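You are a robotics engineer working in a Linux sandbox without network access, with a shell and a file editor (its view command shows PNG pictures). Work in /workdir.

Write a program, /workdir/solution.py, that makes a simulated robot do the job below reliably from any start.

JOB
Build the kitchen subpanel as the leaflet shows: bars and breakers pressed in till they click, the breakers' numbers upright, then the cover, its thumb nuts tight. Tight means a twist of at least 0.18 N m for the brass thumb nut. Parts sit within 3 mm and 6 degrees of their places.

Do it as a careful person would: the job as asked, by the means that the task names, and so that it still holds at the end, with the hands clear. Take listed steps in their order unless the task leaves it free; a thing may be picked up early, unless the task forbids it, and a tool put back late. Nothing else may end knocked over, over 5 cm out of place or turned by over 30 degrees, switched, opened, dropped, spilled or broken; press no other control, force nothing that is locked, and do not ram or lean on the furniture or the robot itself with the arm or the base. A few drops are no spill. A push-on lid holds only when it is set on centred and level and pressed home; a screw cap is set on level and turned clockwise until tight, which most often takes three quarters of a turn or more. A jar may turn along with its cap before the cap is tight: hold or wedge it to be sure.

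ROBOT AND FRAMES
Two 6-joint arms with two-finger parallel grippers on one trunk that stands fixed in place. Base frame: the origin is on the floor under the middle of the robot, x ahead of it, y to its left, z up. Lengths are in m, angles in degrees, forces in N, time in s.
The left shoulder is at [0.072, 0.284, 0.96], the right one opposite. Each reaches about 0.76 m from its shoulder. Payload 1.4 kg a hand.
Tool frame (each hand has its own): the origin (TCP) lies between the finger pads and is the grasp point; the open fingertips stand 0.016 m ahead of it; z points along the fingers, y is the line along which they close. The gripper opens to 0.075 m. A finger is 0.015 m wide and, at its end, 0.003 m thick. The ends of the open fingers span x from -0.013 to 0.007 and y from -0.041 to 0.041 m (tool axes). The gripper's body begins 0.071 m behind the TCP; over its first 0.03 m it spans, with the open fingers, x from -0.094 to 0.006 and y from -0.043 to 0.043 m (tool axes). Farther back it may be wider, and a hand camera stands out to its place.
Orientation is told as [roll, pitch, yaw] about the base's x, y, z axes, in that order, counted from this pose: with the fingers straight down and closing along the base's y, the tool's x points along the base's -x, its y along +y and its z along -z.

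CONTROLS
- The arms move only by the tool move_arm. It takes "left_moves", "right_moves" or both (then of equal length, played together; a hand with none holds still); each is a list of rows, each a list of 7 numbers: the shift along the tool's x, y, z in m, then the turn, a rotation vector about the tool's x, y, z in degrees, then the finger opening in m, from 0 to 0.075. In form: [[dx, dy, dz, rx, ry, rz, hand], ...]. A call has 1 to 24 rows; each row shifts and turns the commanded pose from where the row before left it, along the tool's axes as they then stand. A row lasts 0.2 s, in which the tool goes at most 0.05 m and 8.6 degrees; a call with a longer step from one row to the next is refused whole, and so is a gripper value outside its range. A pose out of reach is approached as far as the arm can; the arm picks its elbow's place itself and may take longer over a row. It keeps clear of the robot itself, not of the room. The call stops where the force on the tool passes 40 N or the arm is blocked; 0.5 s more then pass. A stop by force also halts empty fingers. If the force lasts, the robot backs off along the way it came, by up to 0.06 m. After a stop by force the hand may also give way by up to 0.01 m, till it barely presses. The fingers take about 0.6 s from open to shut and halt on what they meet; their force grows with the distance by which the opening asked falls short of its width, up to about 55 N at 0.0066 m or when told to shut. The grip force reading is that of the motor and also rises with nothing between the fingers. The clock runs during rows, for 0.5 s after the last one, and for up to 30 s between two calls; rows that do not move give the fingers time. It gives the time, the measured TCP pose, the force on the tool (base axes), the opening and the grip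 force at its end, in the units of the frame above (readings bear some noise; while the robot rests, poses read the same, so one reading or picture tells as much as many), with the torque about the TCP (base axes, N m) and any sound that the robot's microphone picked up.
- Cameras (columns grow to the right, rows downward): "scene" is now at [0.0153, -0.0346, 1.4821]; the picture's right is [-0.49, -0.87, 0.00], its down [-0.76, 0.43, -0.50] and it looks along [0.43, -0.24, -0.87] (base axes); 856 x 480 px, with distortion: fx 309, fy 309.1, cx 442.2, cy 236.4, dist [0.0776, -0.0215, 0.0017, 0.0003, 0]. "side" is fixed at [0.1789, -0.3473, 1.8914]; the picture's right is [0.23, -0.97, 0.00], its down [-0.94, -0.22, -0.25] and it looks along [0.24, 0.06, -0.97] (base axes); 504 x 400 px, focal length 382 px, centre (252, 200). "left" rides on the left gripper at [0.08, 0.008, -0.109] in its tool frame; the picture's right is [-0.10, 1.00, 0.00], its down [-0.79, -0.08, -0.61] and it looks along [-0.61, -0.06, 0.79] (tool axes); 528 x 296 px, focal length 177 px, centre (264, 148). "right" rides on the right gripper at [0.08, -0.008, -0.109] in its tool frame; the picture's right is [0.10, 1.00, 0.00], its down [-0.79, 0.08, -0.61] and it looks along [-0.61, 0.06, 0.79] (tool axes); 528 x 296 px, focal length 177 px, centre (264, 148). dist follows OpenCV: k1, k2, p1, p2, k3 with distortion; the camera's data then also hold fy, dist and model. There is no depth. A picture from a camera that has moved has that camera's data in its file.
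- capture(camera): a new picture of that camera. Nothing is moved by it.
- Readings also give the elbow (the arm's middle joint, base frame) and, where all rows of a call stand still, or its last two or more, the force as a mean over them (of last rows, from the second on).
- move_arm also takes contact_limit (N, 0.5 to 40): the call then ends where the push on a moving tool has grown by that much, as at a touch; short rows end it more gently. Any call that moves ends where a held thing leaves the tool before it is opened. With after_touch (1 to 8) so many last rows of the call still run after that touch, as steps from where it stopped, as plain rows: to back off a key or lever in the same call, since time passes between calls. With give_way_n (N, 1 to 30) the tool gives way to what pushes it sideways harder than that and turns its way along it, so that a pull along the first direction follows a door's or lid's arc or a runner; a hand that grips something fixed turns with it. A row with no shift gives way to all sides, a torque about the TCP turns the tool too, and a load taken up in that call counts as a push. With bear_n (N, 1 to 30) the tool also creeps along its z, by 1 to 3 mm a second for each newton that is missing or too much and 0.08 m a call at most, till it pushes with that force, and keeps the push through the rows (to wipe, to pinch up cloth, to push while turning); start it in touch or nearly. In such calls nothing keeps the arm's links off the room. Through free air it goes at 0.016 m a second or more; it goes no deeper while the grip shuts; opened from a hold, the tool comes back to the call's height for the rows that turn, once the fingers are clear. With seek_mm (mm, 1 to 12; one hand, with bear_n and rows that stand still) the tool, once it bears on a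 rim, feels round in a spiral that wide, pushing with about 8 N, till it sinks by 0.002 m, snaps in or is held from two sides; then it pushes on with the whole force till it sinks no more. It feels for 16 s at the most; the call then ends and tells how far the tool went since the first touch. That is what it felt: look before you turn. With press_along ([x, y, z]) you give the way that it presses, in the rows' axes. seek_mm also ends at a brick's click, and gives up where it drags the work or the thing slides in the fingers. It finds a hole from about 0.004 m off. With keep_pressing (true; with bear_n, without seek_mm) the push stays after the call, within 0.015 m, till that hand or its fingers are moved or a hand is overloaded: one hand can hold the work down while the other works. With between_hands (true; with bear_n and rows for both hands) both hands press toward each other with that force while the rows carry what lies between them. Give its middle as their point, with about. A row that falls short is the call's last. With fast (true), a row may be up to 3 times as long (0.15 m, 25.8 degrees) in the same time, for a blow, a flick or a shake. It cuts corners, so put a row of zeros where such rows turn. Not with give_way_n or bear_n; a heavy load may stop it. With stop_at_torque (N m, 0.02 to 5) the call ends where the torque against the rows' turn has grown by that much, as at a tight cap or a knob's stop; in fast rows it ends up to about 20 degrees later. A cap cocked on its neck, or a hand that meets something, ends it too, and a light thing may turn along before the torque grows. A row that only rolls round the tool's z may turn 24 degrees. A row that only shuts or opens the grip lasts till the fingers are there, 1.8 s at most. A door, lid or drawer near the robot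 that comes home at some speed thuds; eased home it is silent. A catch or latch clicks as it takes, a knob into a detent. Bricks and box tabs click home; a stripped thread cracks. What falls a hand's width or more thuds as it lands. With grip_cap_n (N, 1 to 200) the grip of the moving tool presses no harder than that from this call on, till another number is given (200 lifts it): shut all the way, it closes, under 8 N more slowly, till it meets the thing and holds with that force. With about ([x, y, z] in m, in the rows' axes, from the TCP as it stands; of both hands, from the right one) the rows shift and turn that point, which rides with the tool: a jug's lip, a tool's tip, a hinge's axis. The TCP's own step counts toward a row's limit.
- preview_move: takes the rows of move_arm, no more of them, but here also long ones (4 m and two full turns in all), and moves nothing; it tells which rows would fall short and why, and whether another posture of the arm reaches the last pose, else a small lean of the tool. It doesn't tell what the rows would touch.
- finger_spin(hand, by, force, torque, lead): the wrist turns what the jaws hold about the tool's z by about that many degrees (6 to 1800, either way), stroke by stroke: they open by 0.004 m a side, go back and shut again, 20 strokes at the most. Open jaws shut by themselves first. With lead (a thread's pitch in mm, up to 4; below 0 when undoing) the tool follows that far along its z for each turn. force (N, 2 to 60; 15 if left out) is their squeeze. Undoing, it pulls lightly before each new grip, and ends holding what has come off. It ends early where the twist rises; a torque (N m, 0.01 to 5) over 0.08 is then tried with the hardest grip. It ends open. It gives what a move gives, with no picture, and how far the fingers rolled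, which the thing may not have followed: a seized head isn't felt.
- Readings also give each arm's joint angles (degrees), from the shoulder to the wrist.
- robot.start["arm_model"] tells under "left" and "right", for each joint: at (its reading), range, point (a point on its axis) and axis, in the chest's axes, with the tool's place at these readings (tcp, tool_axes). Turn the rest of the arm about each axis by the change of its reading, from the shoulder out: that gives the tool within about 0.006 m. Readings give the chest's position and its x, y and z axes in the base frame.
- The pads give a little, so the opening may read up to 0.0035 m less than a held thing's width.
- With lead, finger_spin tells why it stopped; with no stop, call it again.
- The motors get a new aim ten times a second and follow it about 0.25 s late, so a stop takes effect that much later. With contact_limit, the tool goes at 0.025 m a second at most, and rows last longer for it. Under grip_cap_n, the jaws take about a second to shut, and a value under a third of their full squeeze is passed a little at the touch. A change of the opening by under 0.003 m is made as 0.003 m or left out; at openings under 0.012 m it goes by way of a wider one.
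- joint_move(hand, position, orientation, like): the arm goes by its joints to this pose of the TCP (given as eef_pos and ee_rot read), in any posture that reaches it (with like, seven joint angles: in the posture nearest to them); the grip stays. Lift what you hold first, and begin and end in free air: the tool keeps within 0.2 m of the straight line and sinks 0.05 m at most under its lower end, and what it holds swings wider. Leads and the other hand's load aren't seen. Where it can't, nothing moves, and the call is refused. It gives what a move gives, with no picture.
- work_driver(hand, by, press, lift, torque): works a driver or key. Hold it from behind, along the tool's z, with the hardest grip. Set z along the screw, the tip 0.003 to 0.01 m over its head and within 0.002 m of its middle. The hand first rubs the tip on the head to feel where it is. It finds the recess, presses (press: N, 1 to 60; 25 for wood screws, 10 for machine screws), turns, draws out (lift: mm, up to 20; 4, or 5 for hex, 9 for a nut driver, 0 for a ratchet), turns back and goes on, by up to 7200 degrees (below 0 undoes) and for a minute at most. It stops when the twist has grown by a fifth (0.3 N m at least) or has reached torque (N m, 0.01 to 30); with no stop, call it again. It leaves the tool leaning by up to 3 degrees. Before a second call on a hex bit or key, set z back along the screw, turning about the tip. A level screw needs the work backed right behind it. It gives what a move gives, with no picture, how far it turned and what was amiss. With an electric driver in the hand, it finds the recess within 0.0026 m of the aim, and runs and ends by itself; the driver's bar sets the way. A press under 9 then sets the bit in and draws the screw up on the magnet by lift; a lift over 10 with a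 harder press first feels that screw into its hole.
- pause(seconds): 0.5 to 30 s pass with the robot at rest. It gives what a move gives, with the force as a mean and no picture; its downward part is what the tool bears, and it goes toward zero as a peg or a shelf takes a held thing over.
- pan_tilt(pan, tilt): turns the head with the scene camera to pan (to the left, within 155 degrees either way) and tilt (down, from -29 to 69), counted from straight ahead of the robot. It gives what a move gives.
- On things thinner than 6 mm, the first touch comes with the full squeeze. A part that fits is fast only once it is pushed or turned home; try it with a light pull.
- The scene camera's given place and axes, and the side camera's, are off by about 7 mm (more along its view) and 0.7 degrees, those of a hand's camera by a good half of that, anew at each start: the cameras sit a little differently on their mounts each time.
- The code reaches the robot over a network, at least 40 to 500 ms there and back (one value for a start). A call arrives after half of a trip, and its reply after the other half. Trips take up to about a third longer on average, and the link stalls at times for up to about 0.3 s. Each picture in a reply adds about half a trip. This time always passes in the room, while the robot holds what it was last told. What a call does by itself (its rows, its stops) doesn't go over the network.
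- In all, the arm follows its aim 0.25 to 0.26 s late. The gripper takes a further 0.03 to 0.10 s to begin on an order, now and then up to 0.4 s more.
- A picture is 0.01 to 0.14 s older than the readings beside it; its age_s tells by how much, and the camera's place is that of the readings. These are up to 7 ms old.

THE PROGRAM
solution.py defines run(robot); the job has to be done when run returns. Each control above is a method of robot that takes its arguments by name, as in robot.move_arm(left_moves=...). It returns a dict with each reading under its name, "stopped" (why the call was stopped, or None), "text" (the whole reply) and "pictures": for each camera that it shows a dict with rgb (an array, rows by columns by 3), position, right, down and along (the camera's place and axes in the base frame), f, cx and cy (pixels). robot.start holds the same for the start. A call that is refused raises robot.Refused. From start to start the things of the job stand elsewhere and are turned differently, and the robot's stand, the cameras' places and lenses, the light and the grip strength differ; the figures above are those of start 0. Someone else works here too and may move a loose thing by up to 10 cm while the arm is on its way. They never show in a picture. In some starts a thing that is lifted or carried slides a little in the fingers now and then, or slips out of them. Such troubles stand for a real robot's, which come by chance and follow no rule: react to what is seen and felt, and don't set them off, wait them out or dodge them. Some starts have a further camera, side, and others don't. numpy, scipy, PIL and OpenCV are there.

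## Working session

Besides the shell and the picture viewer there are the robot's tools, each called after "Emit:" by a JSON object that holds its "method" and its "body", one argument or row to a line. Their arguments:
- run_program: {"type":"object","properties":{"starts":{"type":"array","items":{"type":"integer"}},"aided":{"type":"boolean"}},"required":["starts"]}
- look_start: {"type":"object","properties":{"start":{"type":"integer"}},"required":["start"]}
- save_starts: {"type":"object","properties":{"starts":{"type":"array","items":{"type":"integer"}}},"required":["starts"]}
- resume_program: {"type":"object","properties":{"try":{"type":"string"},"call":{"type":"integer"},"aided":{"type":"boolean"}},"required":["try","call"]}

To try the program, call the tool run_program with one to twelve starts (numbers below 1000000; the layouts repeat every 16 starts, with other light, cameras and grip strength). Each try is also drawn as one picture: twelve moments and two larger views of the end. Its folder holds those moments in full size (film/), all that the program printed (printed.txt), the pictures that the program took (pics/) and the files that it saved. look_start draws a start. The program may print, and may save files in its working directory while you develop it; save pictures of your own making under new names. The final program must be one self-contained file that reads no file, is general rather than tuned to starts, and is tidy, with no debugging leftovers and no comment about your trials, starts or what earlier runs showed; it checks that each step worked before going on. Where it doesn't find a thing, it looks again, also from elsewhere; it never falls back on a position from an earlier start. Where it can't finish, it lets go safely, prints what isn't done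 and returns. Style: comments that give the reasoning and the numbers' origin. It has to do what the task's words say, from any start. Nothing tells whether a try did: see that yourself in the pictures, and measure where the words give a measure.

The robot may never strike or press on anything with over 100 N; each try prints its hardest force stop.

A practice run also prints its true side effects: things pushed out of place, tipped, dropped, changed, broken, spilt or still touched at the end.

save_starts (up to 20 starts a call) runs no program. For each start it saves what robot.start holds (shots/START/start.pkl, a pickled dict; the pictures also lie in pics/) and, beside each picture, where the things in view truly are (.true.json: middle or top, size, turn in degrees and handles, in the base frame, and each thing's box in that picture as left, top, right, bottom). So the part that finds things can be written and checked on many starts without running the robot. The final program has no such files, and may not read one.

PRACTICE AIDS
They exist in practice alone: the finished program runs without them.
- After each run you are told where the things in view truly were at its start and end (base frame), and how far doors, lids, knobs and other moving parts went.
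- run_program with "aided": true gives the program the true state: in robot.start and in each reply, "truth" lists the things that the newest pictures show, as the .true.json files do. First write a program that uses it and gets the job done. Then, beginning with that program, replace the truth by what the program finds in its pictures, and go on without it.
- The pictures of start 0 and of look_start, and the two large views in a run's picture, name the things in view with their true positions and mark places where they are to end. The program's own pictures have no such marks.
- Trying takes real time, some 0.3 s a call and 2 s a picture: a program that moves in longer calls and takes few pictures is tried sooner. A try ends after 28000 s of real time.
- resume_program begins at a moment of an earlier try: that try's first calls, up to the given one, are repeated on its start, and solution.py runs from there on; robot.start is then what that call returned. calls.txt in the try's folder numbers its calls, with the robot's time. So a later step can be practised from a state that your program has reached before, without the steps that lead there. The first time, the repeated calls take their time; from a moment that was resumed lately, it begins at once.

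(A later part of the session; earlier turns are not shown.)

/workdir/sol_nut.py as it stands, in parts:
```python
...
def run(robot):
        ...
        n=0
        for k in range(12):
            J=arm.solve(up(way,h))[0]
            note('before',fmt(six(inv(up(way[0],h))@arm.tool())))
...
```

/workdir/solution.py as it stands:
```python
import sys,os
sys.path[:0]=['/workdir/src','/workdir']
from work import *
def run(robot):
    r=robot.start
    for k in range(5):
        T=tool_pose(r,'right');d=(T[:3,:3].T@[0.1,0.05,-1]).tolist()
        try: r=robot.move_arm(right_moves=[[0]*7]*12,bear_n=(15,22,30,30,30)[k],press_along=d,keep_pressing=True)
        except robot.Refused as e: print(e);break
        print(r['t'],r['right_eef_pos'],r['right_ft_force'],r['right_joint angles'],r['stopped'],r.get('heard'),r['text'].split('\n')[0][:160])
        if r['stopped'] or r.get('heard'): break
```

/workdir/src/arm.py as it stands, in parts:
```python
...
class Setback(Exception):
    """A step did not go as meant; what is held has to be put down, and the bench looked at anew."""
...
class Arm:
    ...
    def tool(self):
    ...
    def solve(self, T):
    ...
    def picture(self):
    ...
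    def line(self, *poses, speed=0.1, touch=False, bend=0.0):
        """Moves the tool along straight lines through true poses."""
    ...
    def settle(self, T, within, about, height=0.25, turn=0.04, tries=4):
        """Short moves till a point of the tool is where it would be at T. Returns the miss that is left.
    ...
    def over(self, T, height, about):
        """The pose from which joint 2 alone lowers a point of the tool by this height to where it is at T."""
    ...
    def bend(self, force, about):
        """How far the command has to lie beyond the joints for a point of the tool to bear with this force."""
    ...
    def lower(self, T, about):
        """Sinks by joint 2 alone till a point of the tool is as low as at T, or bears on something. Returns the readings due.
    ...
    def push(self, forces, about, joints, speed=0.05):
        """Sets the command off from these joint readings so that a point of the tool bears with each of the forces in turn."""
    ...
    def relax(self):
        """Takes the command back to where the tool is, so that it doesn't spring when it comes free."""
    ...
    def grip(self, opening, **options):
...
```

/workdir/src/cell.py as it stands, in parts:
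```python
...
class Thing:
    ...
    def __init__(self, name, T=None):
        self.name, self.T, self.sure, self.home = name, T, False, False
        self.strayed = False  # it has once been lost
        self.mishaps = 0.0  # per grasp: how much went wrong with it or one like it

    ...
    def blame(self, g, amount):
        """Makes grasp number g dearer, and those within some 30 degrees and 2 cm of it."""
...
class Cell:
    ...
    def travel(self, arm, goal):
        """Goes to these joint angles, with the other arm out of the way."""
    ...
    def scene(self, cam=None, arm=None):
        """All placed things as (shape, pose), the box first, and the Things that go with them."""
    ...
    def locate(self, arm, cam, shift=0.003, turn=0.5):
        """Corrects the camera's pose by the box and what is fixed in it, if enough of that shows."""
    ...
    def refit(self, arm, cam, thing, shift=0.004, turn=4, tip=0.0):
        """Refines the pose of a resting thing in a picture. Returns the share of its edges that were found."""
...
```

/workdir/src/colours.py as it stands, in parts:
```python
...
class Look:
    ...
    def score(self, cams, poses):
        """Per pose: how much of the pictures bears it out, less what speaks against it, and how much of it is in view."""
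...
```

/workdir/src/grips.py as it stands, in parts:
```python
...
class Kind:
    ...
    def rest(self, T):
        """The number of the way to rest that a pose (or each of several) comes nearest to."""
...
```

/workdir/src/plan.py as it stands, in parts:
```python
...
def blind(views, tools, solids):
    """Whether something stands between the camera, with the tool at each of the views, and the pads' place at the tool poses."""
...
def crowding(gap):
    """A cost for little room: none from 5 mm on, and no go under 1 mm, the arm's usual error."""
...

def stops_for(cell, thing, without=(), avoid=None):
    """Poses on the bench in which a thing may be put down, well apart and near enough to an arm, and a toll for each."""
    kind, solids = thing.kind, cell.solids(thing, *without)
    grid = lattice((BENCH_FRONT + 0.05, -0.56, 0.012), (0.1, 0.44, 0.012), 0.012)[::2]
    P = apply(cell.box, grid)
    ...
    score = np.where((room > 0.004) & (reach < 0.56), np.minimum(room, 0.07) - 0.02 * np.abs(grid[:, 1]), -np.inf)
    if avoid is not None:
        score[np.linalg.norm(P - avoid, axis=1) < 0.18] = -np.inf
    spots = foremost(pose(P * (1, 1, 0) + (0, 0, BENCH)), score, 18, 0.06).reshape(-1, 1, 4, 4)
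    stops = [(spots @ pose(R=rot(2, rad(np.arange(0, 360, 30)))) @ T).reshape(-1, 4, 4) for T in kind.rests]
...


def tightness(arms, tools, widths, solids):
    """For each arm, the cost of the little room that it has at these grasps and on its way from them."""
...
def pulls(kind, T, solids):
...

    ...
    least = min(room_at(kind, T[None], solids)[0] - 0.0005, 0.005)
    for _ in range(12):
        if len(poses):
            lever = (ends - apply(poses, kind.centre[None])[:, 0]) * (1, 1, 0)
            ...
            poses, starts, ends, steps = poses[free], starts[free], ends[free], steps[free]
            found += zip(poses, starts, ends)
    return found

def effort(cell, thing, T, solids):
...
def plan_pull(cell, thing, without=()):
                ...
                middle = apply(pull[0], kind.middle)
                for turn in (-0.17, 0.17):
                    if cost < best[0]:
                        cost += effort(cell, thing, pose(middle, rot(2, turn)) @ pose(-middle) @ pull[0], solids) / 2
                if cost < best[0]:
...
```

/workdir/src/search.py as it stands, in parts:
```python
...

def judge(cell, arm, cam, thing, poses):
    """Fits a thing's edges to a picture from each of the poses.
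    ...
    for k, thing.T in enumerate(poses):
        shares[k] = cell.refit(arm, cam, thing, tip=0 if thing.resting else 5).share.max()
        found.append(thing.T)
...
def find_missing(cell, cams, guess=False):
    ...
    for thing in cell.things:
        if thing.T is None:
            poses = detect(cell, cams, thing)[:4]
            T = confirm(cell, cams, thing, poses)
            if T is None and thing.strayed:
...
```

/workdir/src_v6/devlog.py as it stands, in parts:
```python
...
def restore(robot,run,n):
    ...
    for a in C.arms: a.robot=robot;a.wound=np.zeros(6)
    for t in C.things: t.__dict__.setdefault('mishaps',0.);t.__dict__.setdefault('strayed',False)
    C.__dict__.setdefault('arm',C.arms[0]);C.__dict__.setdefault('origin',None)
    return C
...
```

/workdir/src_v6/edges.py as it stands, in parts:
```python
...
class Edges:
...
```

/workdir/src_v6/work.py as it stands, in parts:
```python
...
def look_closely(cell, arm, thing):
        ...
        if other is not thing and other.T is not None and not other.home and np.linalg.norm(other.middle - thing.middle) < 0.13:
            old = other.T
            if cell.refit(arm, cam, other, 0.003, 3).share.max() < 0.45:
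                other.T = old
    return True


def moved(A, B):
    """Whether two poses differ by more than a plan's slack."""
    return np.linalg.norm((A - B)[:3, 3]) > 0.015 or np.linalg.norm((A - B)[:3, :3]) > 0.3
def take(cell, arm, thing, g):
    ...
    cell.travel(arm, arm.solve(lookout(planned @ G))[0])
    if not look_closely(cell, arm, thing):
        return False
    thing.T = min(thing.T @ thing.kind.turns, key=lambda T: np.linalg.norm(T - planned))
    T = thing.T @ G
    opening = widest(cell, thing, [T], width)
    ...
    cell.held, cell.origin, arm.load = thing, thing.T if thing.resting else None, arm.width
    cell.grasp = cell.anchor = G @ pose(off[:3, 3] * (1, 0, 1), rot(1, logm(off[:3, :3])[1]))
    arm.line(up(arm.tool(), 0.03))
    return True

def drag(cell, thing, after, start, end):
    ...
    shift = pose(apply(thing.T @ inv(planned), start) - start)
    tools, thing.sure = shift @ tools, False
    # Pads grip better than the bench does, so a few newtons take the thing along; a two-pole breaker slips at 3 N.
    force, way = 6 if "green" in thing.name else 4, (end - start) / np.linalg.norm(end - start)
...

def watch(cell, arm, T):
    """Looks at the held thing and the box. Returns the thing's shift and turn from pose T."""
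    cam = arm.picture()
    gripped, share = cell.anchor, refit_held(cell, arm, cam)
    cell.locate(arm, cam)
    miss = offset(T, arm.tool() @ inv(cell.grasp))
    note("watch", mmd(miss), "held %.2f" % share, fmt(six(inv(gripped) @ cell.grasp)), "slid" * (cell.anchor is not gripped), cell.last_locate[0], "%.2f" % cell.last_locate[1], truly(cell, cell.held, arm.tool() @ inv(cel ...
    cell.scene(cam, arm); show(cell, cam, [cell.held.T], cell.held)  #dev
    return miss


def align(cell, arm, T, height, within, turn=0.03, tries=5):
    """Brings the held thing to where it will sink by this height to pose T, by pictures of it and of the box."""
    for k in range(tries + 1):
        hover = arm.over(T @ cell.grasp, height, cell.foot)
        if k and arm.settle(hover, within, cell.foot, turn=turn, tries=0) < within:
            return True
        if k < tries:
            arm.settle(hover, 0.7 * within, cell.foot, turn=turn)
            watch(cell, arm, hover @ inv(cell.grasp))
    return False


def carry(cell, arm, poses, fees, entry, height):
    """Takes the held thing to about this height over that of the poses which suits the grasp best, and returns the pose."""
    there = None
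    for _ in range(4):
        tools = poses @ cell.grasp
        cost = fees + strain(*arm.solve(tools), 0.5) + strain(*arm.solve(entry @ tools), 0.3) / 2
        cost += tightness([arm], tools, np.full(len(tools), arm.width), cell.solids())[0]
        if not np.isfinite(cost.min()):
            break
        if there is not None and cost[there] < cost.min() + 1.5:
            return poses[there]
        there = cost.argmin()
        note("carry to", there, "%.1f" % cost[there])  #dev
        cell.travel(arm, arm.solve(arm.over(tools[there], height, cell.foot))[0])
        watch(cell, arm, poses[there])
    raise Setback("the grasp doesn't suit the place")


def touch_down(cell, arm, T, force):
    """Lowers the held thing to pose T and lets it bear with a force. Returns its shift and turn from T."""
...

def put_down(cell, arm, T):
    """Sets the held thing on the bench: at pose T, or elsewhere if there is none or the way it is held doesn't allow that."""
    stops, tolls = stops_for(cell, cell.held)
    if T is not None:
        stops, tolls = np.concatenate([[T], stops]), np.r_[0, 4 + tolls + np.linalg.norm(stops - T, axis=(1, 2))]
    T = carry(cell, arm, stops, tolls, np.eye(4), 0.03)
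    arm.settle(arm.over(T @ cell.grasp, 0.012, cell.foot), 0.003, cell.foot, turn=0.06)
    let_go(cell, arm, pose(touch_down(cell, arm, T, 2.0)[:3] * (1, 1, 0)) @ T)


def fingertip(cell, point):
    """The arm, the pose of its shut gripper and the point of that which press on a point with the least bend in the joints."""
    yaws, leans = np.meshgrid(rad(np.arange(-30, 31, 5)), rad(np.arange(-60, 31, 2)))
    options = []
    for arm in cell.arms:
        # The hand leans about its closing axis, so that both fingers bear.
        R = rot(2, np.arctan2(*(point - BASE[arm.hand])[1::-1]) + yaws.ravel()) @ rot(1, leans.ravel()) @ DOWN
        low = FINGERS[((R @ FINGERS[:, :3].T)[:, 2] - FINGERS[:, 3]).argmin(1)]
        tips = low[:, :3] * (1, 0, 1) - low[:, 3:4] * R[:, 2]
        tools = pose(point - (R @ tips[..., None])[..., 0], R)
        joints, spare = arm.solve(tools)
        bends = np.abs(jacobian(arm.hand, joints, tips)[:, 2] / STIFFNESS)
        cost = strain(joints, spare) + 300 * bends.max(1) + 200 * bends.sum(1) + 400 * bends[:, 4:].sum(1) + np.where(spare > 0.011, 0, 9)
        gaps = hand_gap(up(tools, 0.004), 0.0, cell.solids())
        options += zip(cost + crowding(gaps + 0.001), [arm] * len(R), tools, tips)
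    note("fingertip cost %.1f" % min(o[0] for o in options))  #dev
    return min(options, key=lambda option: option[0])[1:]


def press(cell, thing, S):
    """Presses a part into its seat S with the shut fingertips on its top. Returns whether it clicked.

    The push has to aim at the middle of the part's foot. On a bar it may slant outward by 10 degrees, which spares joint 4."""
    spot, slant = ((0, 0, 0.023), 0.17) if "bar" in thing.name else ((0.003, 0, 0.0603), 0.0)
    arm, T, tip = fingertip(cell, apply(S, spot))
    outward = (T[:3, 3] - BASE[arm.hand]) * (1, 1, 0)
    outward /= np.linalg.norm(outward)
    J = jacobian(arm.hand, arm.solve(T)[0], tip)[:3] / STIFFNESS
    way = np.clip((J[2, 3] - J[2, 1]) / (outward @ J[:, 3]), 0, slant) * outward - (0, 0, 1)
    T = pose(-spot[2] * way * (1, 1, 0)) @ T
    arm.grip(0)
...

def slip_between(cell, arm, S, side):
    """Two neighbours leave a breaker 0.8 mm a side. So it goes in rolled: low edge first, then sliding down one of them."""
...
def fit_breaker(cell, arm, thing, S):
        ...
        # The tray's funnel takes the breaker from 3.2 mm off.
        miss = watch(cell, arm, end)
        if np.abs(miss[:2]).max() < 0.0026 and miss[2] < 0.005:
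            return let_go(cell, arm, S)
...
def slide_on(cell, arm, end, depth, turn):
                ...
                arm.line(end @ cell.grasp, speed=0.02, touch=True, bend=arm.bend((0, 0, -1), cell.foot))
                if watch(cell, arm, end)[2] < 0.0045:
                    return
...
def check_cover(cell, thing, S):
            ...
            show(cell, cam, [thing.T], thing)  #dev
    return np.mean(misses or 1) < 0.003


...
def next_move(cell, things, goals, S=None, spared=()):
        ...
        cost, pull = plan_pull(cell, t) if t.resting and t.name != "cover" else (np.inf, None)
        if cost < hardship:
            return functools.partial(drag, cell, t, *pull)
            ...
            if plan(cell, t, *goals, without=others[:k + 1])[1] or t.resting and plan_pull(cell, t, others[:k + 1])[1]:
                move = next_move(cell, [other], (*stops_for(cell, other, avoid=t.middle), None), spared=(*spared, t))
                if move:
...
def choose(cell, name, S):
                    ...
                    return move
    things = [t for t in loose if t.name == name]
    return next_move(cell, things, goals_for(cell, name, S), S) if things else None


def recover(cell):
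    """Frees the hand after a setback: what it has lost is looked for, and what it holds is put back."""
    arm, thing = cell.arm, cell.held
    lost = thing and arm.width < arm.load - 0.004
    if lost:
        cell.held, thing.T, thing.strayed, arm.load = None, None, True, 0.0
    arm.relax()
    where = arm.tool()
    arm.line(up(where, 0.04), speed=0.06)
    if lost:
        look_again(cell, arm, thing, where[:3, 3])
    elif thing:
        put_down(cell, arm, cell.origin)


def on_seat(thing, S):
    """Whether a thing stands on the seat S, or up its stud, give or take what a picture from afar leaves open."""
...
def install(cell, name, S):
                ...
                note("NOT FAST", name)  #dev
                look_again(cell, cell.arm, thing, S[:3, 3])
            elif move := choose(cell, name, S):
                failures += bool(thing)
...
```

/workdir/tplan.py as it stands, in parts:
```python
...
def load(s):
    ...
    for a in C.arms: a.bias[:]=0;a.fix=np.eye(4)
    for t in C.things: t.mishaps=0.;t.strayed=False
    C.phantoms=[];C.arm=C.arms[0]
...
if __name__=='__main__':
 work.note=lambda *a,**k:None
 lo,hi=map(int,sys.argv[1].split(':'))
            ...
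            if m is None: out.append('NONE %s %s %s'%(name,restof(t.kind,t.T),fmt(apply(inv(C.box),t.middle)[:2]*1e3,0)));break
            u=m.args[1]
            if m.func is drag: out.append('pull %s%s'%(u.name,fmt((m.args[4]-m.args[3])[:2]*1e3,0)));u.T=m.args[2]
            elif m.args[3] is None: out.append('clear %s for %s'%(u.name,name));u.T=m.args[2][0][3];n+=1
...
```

```bash
cd /workdir; python - <<'E'
def sub(f,a,b,n=1):
    s=open(f).read();assert s.count(a)>=1,(f,a);open(f,'w').write(s.replace(a,b) if n==0 else s.replace(a,b,n))
def cut(f,a,b,new):
    s=open(f).read();i=s.index(a);j=s.index(b,i);open(f,'w').write(s[:i]+new+s[j:])
f='src/search.py'
sub(f,'def judge(cell, arm, cam, thing, poses):','def judge(cell, arm, cam, thing, poses, shift=0.004, turn=4):')
sub(f,'cell.refit(arm, cam, thing, tip=0 if thing.resting else 5)','cell.refit(arm, cam, thing, shift, turn, 0 if thing.resting else turn + 1)')
f='src/work.py'
sub(f,'''            old = other.T
            if cell.refit(arm, cam, other, 0.003, 3).share.max() < 0.45:
                other.T = old
''','''            old = other.T
            fit = cell.refit(arm, cam, other, 0.003, 3)
            if fit.share.max() < 0.45:
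                other.T, other.sure = old, False
                # A neighbour in good view that doesn't match may lie another way, and so be in the fingers' way.
                if fit.count > 100 and other.name != "cover":
                    examine(cell, arm, cam, other, 0.03)
''')
sub(f,'''    if not look_closely(cell, arm, thing):
        return False
    thing.T = min''','''    if not look_closely(cell, arm, thing):
        thing.blame(g, 1.0)
        return False
    thing.T = min''')
sub(f,'''logm(off[:3, :3])[1]))
''','''logm(off[:3, :3])[1]))
    cell.down, cell.slid = -T[2, :3], False
''')
cut(f,'def watch(','def touch_down(','''def watch(cell, arm, T):
    """Looks at the held thing and the box. Returns the thing's shift and turn from pose T, and whether it showed."""
    cam = arm.picture()
    share = refit_held(cell, arm, cam)
    cell.locate(arm, cam)
    miss = offset(T, arm.tool() @ inv(cell.grasp))
    note("watch", mmd(miss), "held %.2f" % share, fmt(six(inv(cell.anchor) @ cell.grasp)), "slid" * cell.slid, cell.last_locate[0], "%.2f" % cell.last_locate[1], truly(cell, cell.held, arm.tool() @ inv(cell.grasp)))  #dev
    cell.scene(cam, arm); show(cell, cam, [cell.held.T], cell.held)  #dev
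    return miss, share > 0.1


def align(cell, arm, T, height, within, turn=0.03, tries=5):
    """Brings the held thing to where it will sink by this height to pose T, by pictures of it and of the box."""
    for k in range(tries + 1):
        hover = arm.over(T @ cell.grasp, height, cell.foot)
        if k and arm.settle(hover, within, cell.foot, turn=turn, tries=0) < within:
            return
        if k < tries:
            arm.settle(hover, 0.7 * within, cell.foot, turn=turn)
            if not watch(cell, arm, hover @ inv(cell.grasp))[1]:
                raise Setback("the camera doesn't see what the hand holds")


def carry(cell, arm, poses, fees, entry, height):
    """Takes the held thing to about this height over that of the poses which suits the grasp best, and returns the pose."""
    there, solids = None, cell.solids()
    for _ in range(4):
        tools = poses @ cell.grasp
        cost = fees + strain(*arm.solve(tools), 0.5)
        if entry is not None:
            cost += strain(*arm.solve(entry @ tools), 0.3) / 2 + 9 * blind(up(tools, 0.01), up(tools, 0.01), solids[1:])
        some = np.isfinite(cost)
        if some.any():
            cost[some] += tightness([arm], tools[some], np.full(some.sum(), arm.width), solids)[0]
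        if not np.isfinite(cost.min()):
            break
        if there is not None and cost[there] < cost.min() + 1.5:
            return poses[there]
        there = cost.argmin()
        note("carry to", there, "%.1f" % cost[there])  #dev
        cell.travel(arm, arm.solve(arm.over(tools[there], height, cell.foot))[0])
        watch(cell, arm, poses[there])
    raise Setback("the grasp doesn't suit the place")


''')
cut(f,'def put_down(','def slip_between(','''def put_down(cell, arm, T):
    """Sets the held thing on the bench: at pose T, or elsewhere if there is none or the way it is held doesn't allow that."""
    thing = cell.held
    stops, tolls = stops_for(cell, thing)
    # Held so that it can't be set on any face, it is let go with its lowest corner, or the fingers', just over the bench.
    tools = pose(stops[::7, None, :3, 3], rot(2, rad([-60, 0, 60])) @ rot(1, rad(-30)) @ DOWN).reshape(-1, 4, 4)
    balls = cell.balls(arm)
    tools[:, 2, 3] += BENCH + 0.002 - (apply(tools, balls[:, :3])[..., 2] - balls[:, 3]).min(1)
    if T is not None:
        stops, tolls = np.concatenate([[T], stops]), np.r_[0, 4 + tolls + np.linalg.norm(stops - T, axis=(1, 2))]
    T = carry(cell, arm, np.concatenate([stops, tools @ inv(cell.grasp)]), np.r_[tolls, np.full(len(tools), 30)], None, 0.03)
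    arm.settle(arm.over(T @ cell.grasp, 0.012, cell.foot), 0.003, cell.foot, turn=0.06)
    let_go(cell, arm, pose(touch_down(cell, arm, T, 2.0)[:3] * (1, 1, 0)) @ T)
    if not thing.resting:
        look_again(cell, arm, thing, thing.middle)


def fingertips(cell, S, spots, opening):
    """The arm, the tool pose and the point between the fingertips that press on one of the spots with the least bend in the joints.

    The tips stand side by side along the box, and the hand leans about that line, so both bear and the part can't tip."""
    yaws, leans, points = (v.ravel() for v in np.mgrid[-30:31:5, -70:31:2, :len(spots)])
    R = S[:3, :3] @ rot(2, rad(yaws)) @ rot(1, rad(leans)) @ DOWN
    low = FINGERS[((R @ FINGERS[:, :3].T)[:, 2] - FINGERS[:, 3]).argmin(1)]
    tips = low[:, :3] * (1, 0, 1) - low[:, 3:4] * R[:, 2]
    tools = pose(apply(S, spots)[points] - (R @ tips[..., None])[..., 0], R)
    room, options = crowding(hand_gap(up(tools, 0.004), opening, cell.solids()) + 0.001) + 0.2 * points, []
    for arm in cell.arms:
        joints, spare = arm.solve(tools)
        bends = np.abs(jacobian(arm.hand, joints, tips)[:, 2] / STIFFNESS)
        cost = strain(joints, spare) + 300 * bends.max(1) + 200 * bends.sum(1) + 400 * bends[:, 4:].sum(1) + np.where(spare > 0.011, 0, 9)
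        options += zip(cost + room, [arm] * len(R), tools, tips)
    note("fingertip cost %.1f" % min(o[0] for o in options))  #dev
    return min(options, key=lambda option: option[0])[1:]


def force_home(cell, arm, S, tip, joints, sweep):
    """Presses harder and harder from these joint readings, till the part in the seat S clicks. Returns whether it did.

    The push has to aim at the middle of the part's foot. Its line is uncertain, so it sweeps round by these slopes."""
    clicks, way = cell.clicks, S[:3, 3] - apply(arm.tool(), tip)
    # The joints' friction turns the push outward by about 4 degrees.
    way = way / -way[2] - 0.07 * np.array([np.cos(joints[0]), np.sin(joints[0]), 0])
    ways = way + np.array([(0, 0), (1, 0), (0, 1), (-1, 0), (0, -1), (1, 0), (0, 0)]) * sweep @ S[:3, :2].T
    # At 11.5 degrees of bend in a joint the arm stops as blocked, and at 40 N by force.
    most = ways * np.minimum(rad(11) / np.abs(arm.bend(ways, tip)).max(1, keepdims=True), 32)
    for share in (0.45, 0.75, 1, 1):
        with contextlib.suppress(Stopped):
            arm.push([*share * most, 0.2 * most[0]], tip, joints, 0.07)
        slid = (apply(arm.tool(), tip) - S[:3, 3])[:2]
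        note("press", "%.1f" % (share * -most[0, 2]), fmt(way, 2), fmt(slid * 1e3), fmt(share * -most[:5, 2], 0), arm.reply["stopped"], "snap" * (cell.clicks > clicks))  #dev
        if cell.clicks > clicks or np.linalg.norm(slid) > 0.014:
            break
    return cell.clicks > clicks


def press(cell, thing, S):
    """Presses a part into its seat S with the fingertips on its top. Returns whether it clicked."""
    # The spots lie a little short of the middle, since the tips roll outward under load; a breaker's toggle may be in the way.
    opening, spots, sweep = ((0.008, [(-0.002, 0, 0.024)], (0.17, 0.35)) if "bar" in thing.name else
                             (0.012, [(x, 0, NOSE / 1000) for x in (0.001, 0.004, 0.007)], (0.2, 0.08)))
    thing.T = S
    arm, T, tip = fingertips(cell, S, spots, opening)
    arm.grip(opening)
    cell.travel(arm, arm.solve(arm.over(T, 0.025, tip))[0])
    cam = arm.picture()
    cell.locate(arm, cam)
    claim(cell, cam, thing)
    for shift, turn in ((0.002, 2), (0.005, 4)):
        poses, merits, borne = judge(cell, arm, cam, thing, either_way(thing, [S]), shift, turn)
        best = merits.argmax()
        note("seated", fmt(six(inv(S) @ poses[best])), *[fmt(v, 2) for v in cell.last_judge[::2]], borne[best], arm.hand, "lean %.0f" % np.degrees(np.arccos(-T[2, 2])), truly(cell, thing, poses[best]))  #dev
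        if borne[best]:
            break
    show(cell, cam, [poses[best]], thing)  #dev
    thing.T = poses[best] if borne[best] else None
    if thing.T is None or not on_seat(thing, S):
        return False
    miss, length = offset(S, thing.T, spots[0])[:3], S[:3, thing.kind.size[:2].argmax()]
    start = pose(miss) @ T
    arm.settle(arm.over(start, 0.008, tip), 0.0012, tip, turn=0.01)
    joints, drawn = arm.lower(start, tip), 0.0
    arm.push((0, 0, -4), tip, joints)
    if abs(miss @ length) > 0.0028:
        # A part that far off may stand on the funnel's rim, and would shoot away: it is first drawn along under a light push.
        before = arm.tool()
        arm.push(-4.5 * np.sign(miss @ length) * length - (0, 0, 6), tip, joints)
        arm.push((0, 0, -4), tip, joints)
        drawn = abs(offset(before, arm.tool(), tip)[:3] @ length)
        note("drawn %.1f" % (drawn * 1e3))  #dev
    clicked = drawn < 0.002 and force_home(cell, arm, S, tip, joints, sweep)
    arm.relax()
    arm.line(up(arm.tool(), 0.025))
    return clicked


def fit_bar(cell, arm, thing, S):
    goal = carry(cell, arm, *goals_for(cell, thing.name, S), 0.025)
    # Tilted, it is drawn against the pocket's near wall, or its far edge would fall on the funnel.
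    bearing = (0, 0, -3.5) - S[:3, 0] * (goal[2, 2] < 0.999)
    for _ in range(3):
        align(cell, arm, goal, 0.012, 0.0014, tries=3)
        joints, ends = arm.lower(goal @ cell.grasp, cell.foot), []
        # The bar is worked to and fro along its length. In the pocket it then moves only by what the arm gives.
        for forces in ((0, 4), (-4,), (4,), (0,)):
            arm.push(bearing + np.outer(forces, S[:3, 1]), cell.foot, joints, 0.04)
            ends.append(apply(arm.tool(), cell.foot) @ S[:3, 1])
        arm.relax()
        note("worked", fmt((np.array(ends) - S[:3, 3] @ S[:3, 1]) * 1e3))  #dev
        # The pocket's funnel takes each end of the bar from 3.2 mm off.
        miss = watch(cell, arm, goal)[0]
        if ends[2] - ends[1] < 0.0055 and abs(miss[0]) + abs(miss[5]) * thing.kind.size[1] / 2 < 0.003 and np.abs(miss[1:3]).max() < 0.0065:
            return let_go(cell, arm, S)
        arm.line(arm.over(goal @ cell.grasp, 0.014, cell.foot))
    raise Setback("the bar doesn't find its pocket")


''')
sub(f,'''        miss = watch(cell, arm, end)
        if np.abs(miss[:2]).max() < 0.0026''','''        miss = watch(cell, arm, end)[0]
        if np.abs(miss[:2]).max() < 0.0035''')
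sub(f,'if watch(cell, arm, end)[2] < 0.0045','if watch(cell, arm, end)[0][2] < 0.0045')
sub(f,'''    things = [t for t in loose if t.name == name]
''','''    things = [t for t in loose if t.name == name]
    # One that is in the box already would be in another's way.
    things = [t for t in things if not t.resting] or things
''')
cut(f,'def recover(','def on_seat(','''def recover(cell):
    """Frees the hand after a setback: what it has lost is looked for, and what it holds is put back."""
    arm, thing, arm.load = cell.arm, cell.held, 0.0
    arm.relax()
    where = arm.tool()
    arm.line(up(where, 0.04), speed=0.06)
    if thing and arm.width < 0.005:
        cell.held = None
        look_again(cell, arm, thing, where[:3, 3])
    elif thing:
        arm.load = arm.width
        put_down(cell, arm, cell.origin)


''')
sub(f,'''                look_again(cell, cell.arm, thing, S[:3, 3])
''','''                if thing.T is None:
                    look_again(cell, cell.arm, thing, S[:3, 3])
''')
sub(f,'''    return np.mean(misses or 1) < 0.003
''','''    thing.T = S if np.mean(misses or 1) < 0.003 else None
    return thing.T is not None
''')
sub(f,'arm, thing, arm.load = cell.arm, cell.held, 0.0','arm, thing, cell.arm.load = cell.arm, cell.held, 0.0')
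sub('src/devlog.py',"C.__dict__.setdefault('origin',None)","C.__dict__.setdefault('origin',None);C.__dict__.setdefault('slid',False)")
E
cat > build.py <<'E'
"""Builds the single-file solution from src/."""
import re,sys
ORDER='kin cam shapes edges hand parts arm room grips colours cell search plan work'.split()
out=[open('src/head.txt').read().rstrip()]
for m in ORDER:
    L=[l for l in open(f'src/{m}.py').read().split('\n') if not l.endswith('#dev') and not re.match(r'from (%s) import \*'%'|'.join(ORDER),l)]
    out.append('\n'.join(L).strip('\n'))
s=out[0]+'\n'+'\n\n\n'.join(out[1:])+'\n'
open(sys.argv[1] if len(sys.argv)>1 else 'solution.py','w').write(s);compile(s,'s','exec');print(len(s.split('\n')),'lines')
E
echo '"""Builds the kitchen subpanel as the leaflet shows."""' > src/head.txt
python build.py /tmp/s.py; grep -n "note(\|show(\|save(\|last_" /tmp/s.py; python tplan.py 0:17 0 1 2 3 4 5 6 7 > o1 2>&1 & python tplan.py 0:17 8 9 10 11 12 13 14 > o2 2>&1; wait; cat o1 o2
```

```text
2379 lines
0 93s 40 ['clear white breaker for ground bar', 'clear green breaker for ground bar', 'clear green breaker for ground bar', 'clear green breaker for ground bar', 'clear green breaker for ground bar', 'clear green breaker for ground bar', 'clear green breaker for ground bar', 'clear green breaker for ground bar', 'clear green breaker for ground bar', 'clear green breaker for ground bar', 'clear green breaker for ground bar', 'clear green breaker for ground bar', 'clear green breaker for neutral bar', 'pull thumb nut[0 -180]', 'pull neutral bar[-15 26]', 'pull blue breaker[22 39]', 'pull blue breaker[13 7]']
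1 22s 33 ['pull green breaker[0 105]', 'pull green breaker[0 150]']
2 15s 30 ['pull red breaker[22 -39]']
3 33s 33 ['pull neutral bar[0 -75]', 'pull neutral bar[13 -8]', 'pull neutral bar[-83 -143]', 'pull neutral bar[-23 -39]', 'pull red breaker[15 0]', 'pull blue breaker[-90 0]']
4 20s 28 ['pull green breaker[22 39]', 'pull green breaker[-65 -38]', 'pull blue breaker[30 0]']
5 32s 31 ['pull blue breaker[-75 0]', 'clear blue breaker for ground bar', 'pull red breaker[-83 -143]']
6 32s 28 ['clear green breaker for ground bar', 'pull white breaker[-156 -90]', 'pull red breaker[-22 39]', 'pull red breaker[15 -26]', 'pull red breaker[-7 13]', 'pull red breaker[7 -13]', 'pull red breaker[-7 13]', 'pull red breaker[7 -13]', 'pull red breaker[-7 13]', 'pull red breaker[7 -13]', 'pull red breaker[7 -13]', 'pull red breaker[-7 13]', 'pull red breaker[7 -13]', 'pull red breaker[-7 13]', 'pull blue breaker[-130 -75]']
7 19s 31 ['pull neutral bar[-23 -39]', 'pull red breaker[-8 -13]', 'pull white breaker[13 8]']
8 25s 36 ['NONE neutral bar S [157 -63]', 'pull red breaker[-22 39]', 'pull red breaker[15 26]', 'clear thumb nut for cover', 'clear thumb nut for cover', 'clear thumb nut for cover']
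9 40s 37 ['pull neutral bar[0 165]', 'clear neutral bar for ground bar']
10 43s 30 ['pull green breaker[0 -60]', 'pull red breaker[0 -135]', 'pull red breaker[-91 -53]', 'pull red breaker[-23 -39]', 'pull red breaker[26 15]', 'pull red breaker[-7 13]', 'pull red breaker[-60 0]', 'pull red breaker[165 0]', 'pull red breaker[-13 -7]', 'pull red breaker[7 13]', 'pull red breaker[13 7]', 'pull red breaker[-13 -7]', 'pull red breaker[13 7]', 'pull red breaker[-7 13]', 'pull red breaker[13 8]', 'pull red breaker[0 15]', 'pull red breaker[15 26]', 'pull red breaker[-13 -8]', 'pull blue breaker[-7 -13]']
11 30s 30 ['clear green breaker for ground bar', 'pull ground bar[0 -30]', 'pull ground bar[-15 -26]', 'pull ground bar[-130 -75]', 'pull red breaker[0 45]']
12 19s 30 []
13 24s 33 ['pull green breaker[7 13]', 'pull green breaker[-38 -65]', 'pull white breaker[78 45]']
14 15s 31 []
```

```bash
cd /workdir; cat top.py | head -30; sed -i 's/ work.note=lambda \*a,\*\*k:None/ work.note=(lambda *a,**k:print("  ",*a)) if os.environ.get("V") else lambda *a,**k:None/' tplan.py; sed -i "s/            u=m.args\[1\]/            u=m.args[1];work.note(m.func.__name__,u.name,restof(u.kind,u.T),fmt(apply(inv(C.box),u.middle)[:2]*1e3,0),desc(u,m.args[2]) if m.func is transfer else '')/" tplan.py; V=1 python tplan.py 0:1 0 | head -14 > o1 & V=1 python tplan.py 4:7 6 10 | cut -c1-100 | head -50; wait; cat o1
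```

```text
import sys;sys.path[:0]=['/workdir/src','/workdir']
from work import *
K=620
def px(P): P=np.atleast_2d(P);return np.c_[(0.46-P[:,1])*K,(0.80-P[:,0])*K].round().astype(np.int32)
CO=np.indices((2,2,2)).reshape(3,-1).T
def topview(C,label='',extra=()):
    im=np.full((int(.52*K),int(1.06*K),3),235,np.uint8)
    def blocks(bl,T,col=None,fill=True):
        for b in sorted(bl,key=lambda b:apply(T,b[0]+CO*(b[1]-b[0]))[:,2].max()):
            h=cv2.convexHull(px(apply(T,b[0]+CO*(b[1]-b[0]))))
            if fill: cv2.fillConvexPoly(im,h,col or tuple(COLOURS[b[2],0][::-1]))
            else: cv2.polylines(im,[h],True,col,1)
    blocks(FURNISHINGS,C.box,(200,215,225));blocks(BOX_SOLID,C.box)
    for b in BASE.values():
        for r in (.5,.6,.7): cv2.circle(im,tuple(px(b)[0]),int(r*K),(170,170,170),1)
    for t in C.things:
        if t.T is not None and t is not C.held: blocks(t.kind.blocks,t.T);blocks(t.kind.blocks,t.T,(0,0,0),False)
    for t,T in extra: blocks(t.kind.blocks,T,(255,0,255),False)
    cv2.putText(im,label,(5,25),0,.8,(0,0,200),2);im[-1]=0;im[:,-1]=0
    return im
if __name__=='__main__':
    from tplan import load
    from mont import mont
    cv2.imwrite('v/a.png',mont([topview(load(s),s) for s in sys.argv[1:]],3))
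   next white breaker inf inf
   drag white breaker S [148 -173] 
   next red breaker 3.1 0.0
   transfer red breaker U [-93 -312] U[453 -314]-ry0/0-U-ly30/30-U
   next red breaker 3.5 0.1
   transfer red breaker S [-192 -286] S[354 -287]-rx30/60-U-ry40/40-U
   next red breaker inf inf
   drag red breaker S [153 -414] 
   next red breaker inf inf
   drag red breaker S [127 -378] 
   next red breaker inf inf
   drag red breaker S [140 -401] 
   next red breaker inf inf
   drag red breaker S [132 -390] 
   next red breaker inf inf
   drag red breaker S [140 -400] 
   next red breaker inf inf
   drag red breaker S [132 -389] 
   next red breaker inf inf
   drag red breaker S [141 -400] 
   next red breaker inf inf
   drag red breaker S [132 -389] 
   next red breaker inf inf
   drag red breaker S [141 -400] 
   next red breaker inf inf
   drag red breaker S [149 -411] 
   next red breaker inf inf
   drag red breaker S [141 -400] 
   next red breaker inf inf
   drag red breaker S [149 -411] 
6 8s 4 ['pull white breaker[-156 -90]', 'pull red breaker[-22 39]', 'pull red breaker[15 -26]', 'pul
   next red breaker 4.9 0.2
   transfer red breaker S [-158 -452] S[400 -548]-rz20/70-E-ry40/50-U
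   next red breaker inf inf
   drag red breaker S [164 -115] 
   next red breaker inf inf
   drag red breaker S [151 -231] 
   next red breaker inf inf
   drag red breaker S [62 -270] 
   next red breaker inf inf
   drag red breaker S [39 -309] 
   next red breaker inf inf
   drag red breaker S [64 -297] 
   next red breaker 6.8 1.9
   transfer red breaker S [56 -284] S[614 -380]-rx20/20-S-rx40/50-U-ry30/30-U
   next red breaker inf inf
   drag red breaker S [113 -399] 
   next red breaker inf inf
   drag red breaker S [53 -398] 
   next red breaker inf inf
   next white breaker 4.0 2.2
   transfer white breaker S [146 -336] S[684 -531]-rx50/50-S
   next thumb nut inf inf
   next green breaker 2.0 0.2
   transfer green breaker S [20 -269] S[558 -463]-rz50/50-S
   next thumb nut inf inf
   next green breaker 2.0 0.2
   transfer green breaker S [29 -250] S[568 -445]-rz50/50-S
   next thumb nut inf inf
   next green breaker 2.0 0.2
   transfer green breaker S [29 -250] S[568 -445]-rz50/50-S
   next thumb nut inf inf
   next green breaker 2.0 0.2
   transfer green breaker S [29 -250] S[568 -445]-rz50/50-S
```

```bash
cd /workdir; python top.py 0 3 5 6 8 10
```

```text
(no output)
```

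View /workdir/v/a.png

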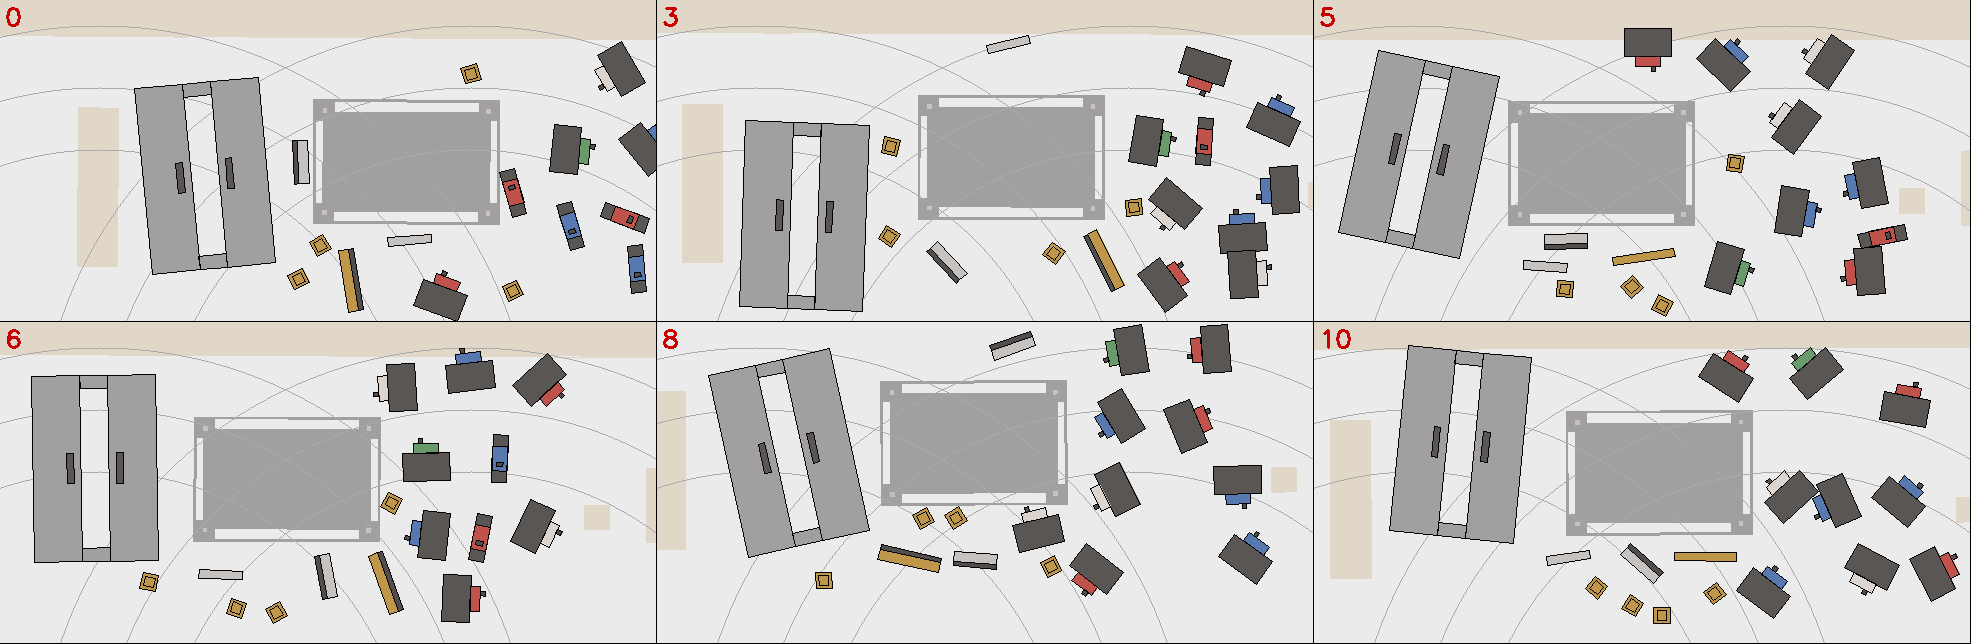

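```bash
cd /workdir; cat > t2.py <<'E'
from tplan import *
import plan as P
work.note=lambda *a,**k:None
C=load(6)
for k,(name,S) in enumerate(LEAFLET[:6]):
    c=[t for t in C.things if t.name==name and not t.home];t=min(c,key=lambda t:t.middle[0]);t.T,t.home=C.box@S,True
t=[t for t in C.things if t.name=='red breaker' and not t.home][0];S=C.box@LEAFLET[6][1]
for it in range(5):
    sol=C.solids(t);t0=time.time()
    print(fmt(t.middle*1e3,0),'eff',[round(float(effort(C,t,pose(t.middle,rot(2,a))@pose(-t.middle)@t.T,sol)),1) for a in(-.17,0,.17)],'plan',P.plan(C,t,*goals_for(C,t.name,S))[0],time.time()-t0)
    cost,pull=plan_pull(C,t);print(' pull',cost,fmt((pull[2]-pull[1])*1e3,0),time.time()-t0);t.T=pull[0]
k=t.kind;g=np.nonzero(k.clear[k.rest(t.T)])[0];tools=t.T@k.tools[g];a=C.arms[1];c=strain(*a.solve(tools))
for i in np.nonzero(np.isfinite(c))[0]:
    print(g[i],'xyz'[np.abs(k.tools[g[i]][:3,1]).argmax()],'lean %.0f'%np.degrees(np.arccos(-tools[i,2,2])),'%.1f'%c[i],fmt(tightness([a],tools[i:i+1],k.widths[g[i:i+1]],C.solids(t))),k.clear[:,g[i]]*1,fmt(np.degrees(a.solve(tools[i])[0]),0))
E
python t2.py
```

```text
[698 -417 742] eff [1.0, 0.4, 0.2] plan 5.5372515 0.30771541595458984
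 pull 1.8589407274501795 [15 0 0] 0.7710061073303223
[709 -417 742] eff [0.7, inf, 0.5] plan inf 0.22312688827514648
 pull 1.5864902894510728 [-13 -8 0] 0.4239978790283203
[696 -425 742] eff [0.4, 1.0, 0.2] plan 6.1575565 0.3119509220123291
 pull 1.8654373670232642 [7 -13 0] 0.9328486919403076
[704 -435 742] eff [0.4, inf, 0.7] plan inf 0.2256019115447998
 pull 1.6048267170841828 [-7 13 0] 0.3734719753265381
[698 -424 742] eff [0.4, 1.1, 0.2] plan 6.25084 0.3621101379394531
 pull 1.9304457735678628 [7 -13 0] 1.0354559421539307
```

```bash
cd /workdir; cat > ed.py <<'E'
def sub(f,a,b,n=1):
    f='/workdir/src/%s.py'%f;s=open(f).read();assert s.count(a)>=1,(f,a);open(f,'w').write(s.replace(a,b) if n==0 else s.replace(a,b,n))
def cut(f,a,b,new):
    f='/workdir/src/%s.py'%f;s=open(f).read();i=s.index(a);j=s.index(b,i) if b else len(s);open(f,'w').write(s[:i]+new+s[j:])
E
python - <<'E'
from ed import *
sub('plan','''                for turn in (-0.17, 0.17):
                    if cost < best[0]:
                        cost += effort(cell, thing, pose(middle, rot(2, turn)) @ pose(-middle) @ pull[0], solids) / 2''','''                for turn in (0, -0.2, 0.2):
                    if cost < best[0]:
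                        cost += effort(cell, thing, pose(middle, rot(2, turn)) @ pose(-middle) @ pull[0], solids) / 2''')
sub('plan','''    for _ in range(12):
        if len(poses):''','''    for k in range(12):
        if len(poses):''')
sub('plan','''            found += zip(poses, starts, ends)''','''            # A pull of one step would be lost in the arm's give.
            found += zip(poses, starts, ends) if k else []''')
sub('plan','''    if avoid is not None:
        score[np.linalg.norm(P - avoid, axis=1) < 0.18] = -np.inf
''','''    for point, radius in avoid:
        score[np.linalg.norm(P - point, axis=1) < radius] = -np.inf
''')
sub('plan','without=(), avoid=None):','without=(), avoid=()):')
sub('plan','and a toll for each."""','and a toll for each.\n\n    avoid: points, each with the distance to keep from it."""')
sub('work','stops_for(cell, other, avoid=t.middle)','stops_for(cell, other, avoid=[(t.middle, 0.2), (other.middle, 0.1)])')
sub('work','        if cost < hardship:','        if cost + t.pulled < hardship:')
sub('work','    tools, thing.sure = shift @ tools, False\n','    tools, thing.sure, thing.pulled = shift @ tools, False, thing.pulled + 1\n')
sub('cell','        self.strayed = False  # it has once been lost\n','        self.strayed, self.pulled = False, 0  # whether it has been lost, and how often it has been dragged\n')
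sub('devlog',"t.__dict__.setdefault('mishaps',0.);","t.__dict__.setdefault('pulled',0);")
E
sed -i 's/t.strayed=False/t.strayed=False;t.pulled=0/; s/;u.T=m.args\[2\]$/;u.T=m.args[2];u.pulled+=1/' tplan.py
python tplan.py 0:17 0 1 2 3 4 5 6 7 > o1 2>&1 & python tplan.py 0:17 8 9 10 11 12 13 14 > o2 2>&1; wait; cat o1 o2 | sed "s/ breaker//g; s/'//g"
```

```text
0 23s 31 [clear white for ground bar, pull thumb nut[0 -60], pull thumb nut[-65 -38], pull neutral bar[-15 26], pull blue[37 65]]
1 21s 33 [pull green[0 105], pull green[0 150]]
2 15s 30 [pull red[22 -39]]
/workdir/src/devlog.py:48: RuntimeWarning: invalid value encountered in arccos
  lean=lambda T:np.degrees(np.arccos(-(T@k.tools[g])[2,2]))
3 29s 32 [NONE neutral bar U [182 5], pull red[26 -15], pull blue[-91 52]]
4 19s 28 [pull green[0 60], pull green[-38 -65], pull blue[30 0]]
5 31s 31 [pull blue[-75 0], clear blue for ground bar, pull red[-83 -143]]
6 28s 30 [clear green for ground bar, pull white[-156 -90], pull red[0 -135], pull blue[0 -165]]
7 26s 31 [pull neutral bar[-15 26], pull neutral bar[-68 -117], pull red[30 0], pull white[0 30]]
8 21s 35 [NONE neutral bar S [157 -63], pull red[-22 39], pull red[15 26], clear thumb nut for cover, clear thumb nut for cover]
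9 99s 37 [pull red[45 78], pull red[0 60], pull red[-53 -91], pull neutral bar[0 150], pull neutral bar[0 180], pull neutral bar[-15 26]]
10 41s 33 [pull green[0 -60], pull red[-15 -26], pull red[0 -75], pull red[-83 -143], pull red[-26 -15], pull red[-15 26], pull red[-52 91], pull blue[-26 -15]]
11 21s 31 [clear green for ground bar, pull ground bar[-38 -65], pull ground bar[-130 -75], pull red[0 45]]
/workdir/src/devlog.py:48: RuntimeWarning: invalid value encountered in arccos
  lean=lambda T:np.degrees(np.arccos(-(T@k.tools[g])[2,2]))
12 14s 30 []
13 19s 33 [pull green[-130 -75], pull white[-90 0]]
14 11s 31 []
```

```bash
cd /workdir; cp sol_main.py solution.py; echo '{"seats":[0,1,2],"stop":2}' > cfg.json
```

```text
(no output)
```

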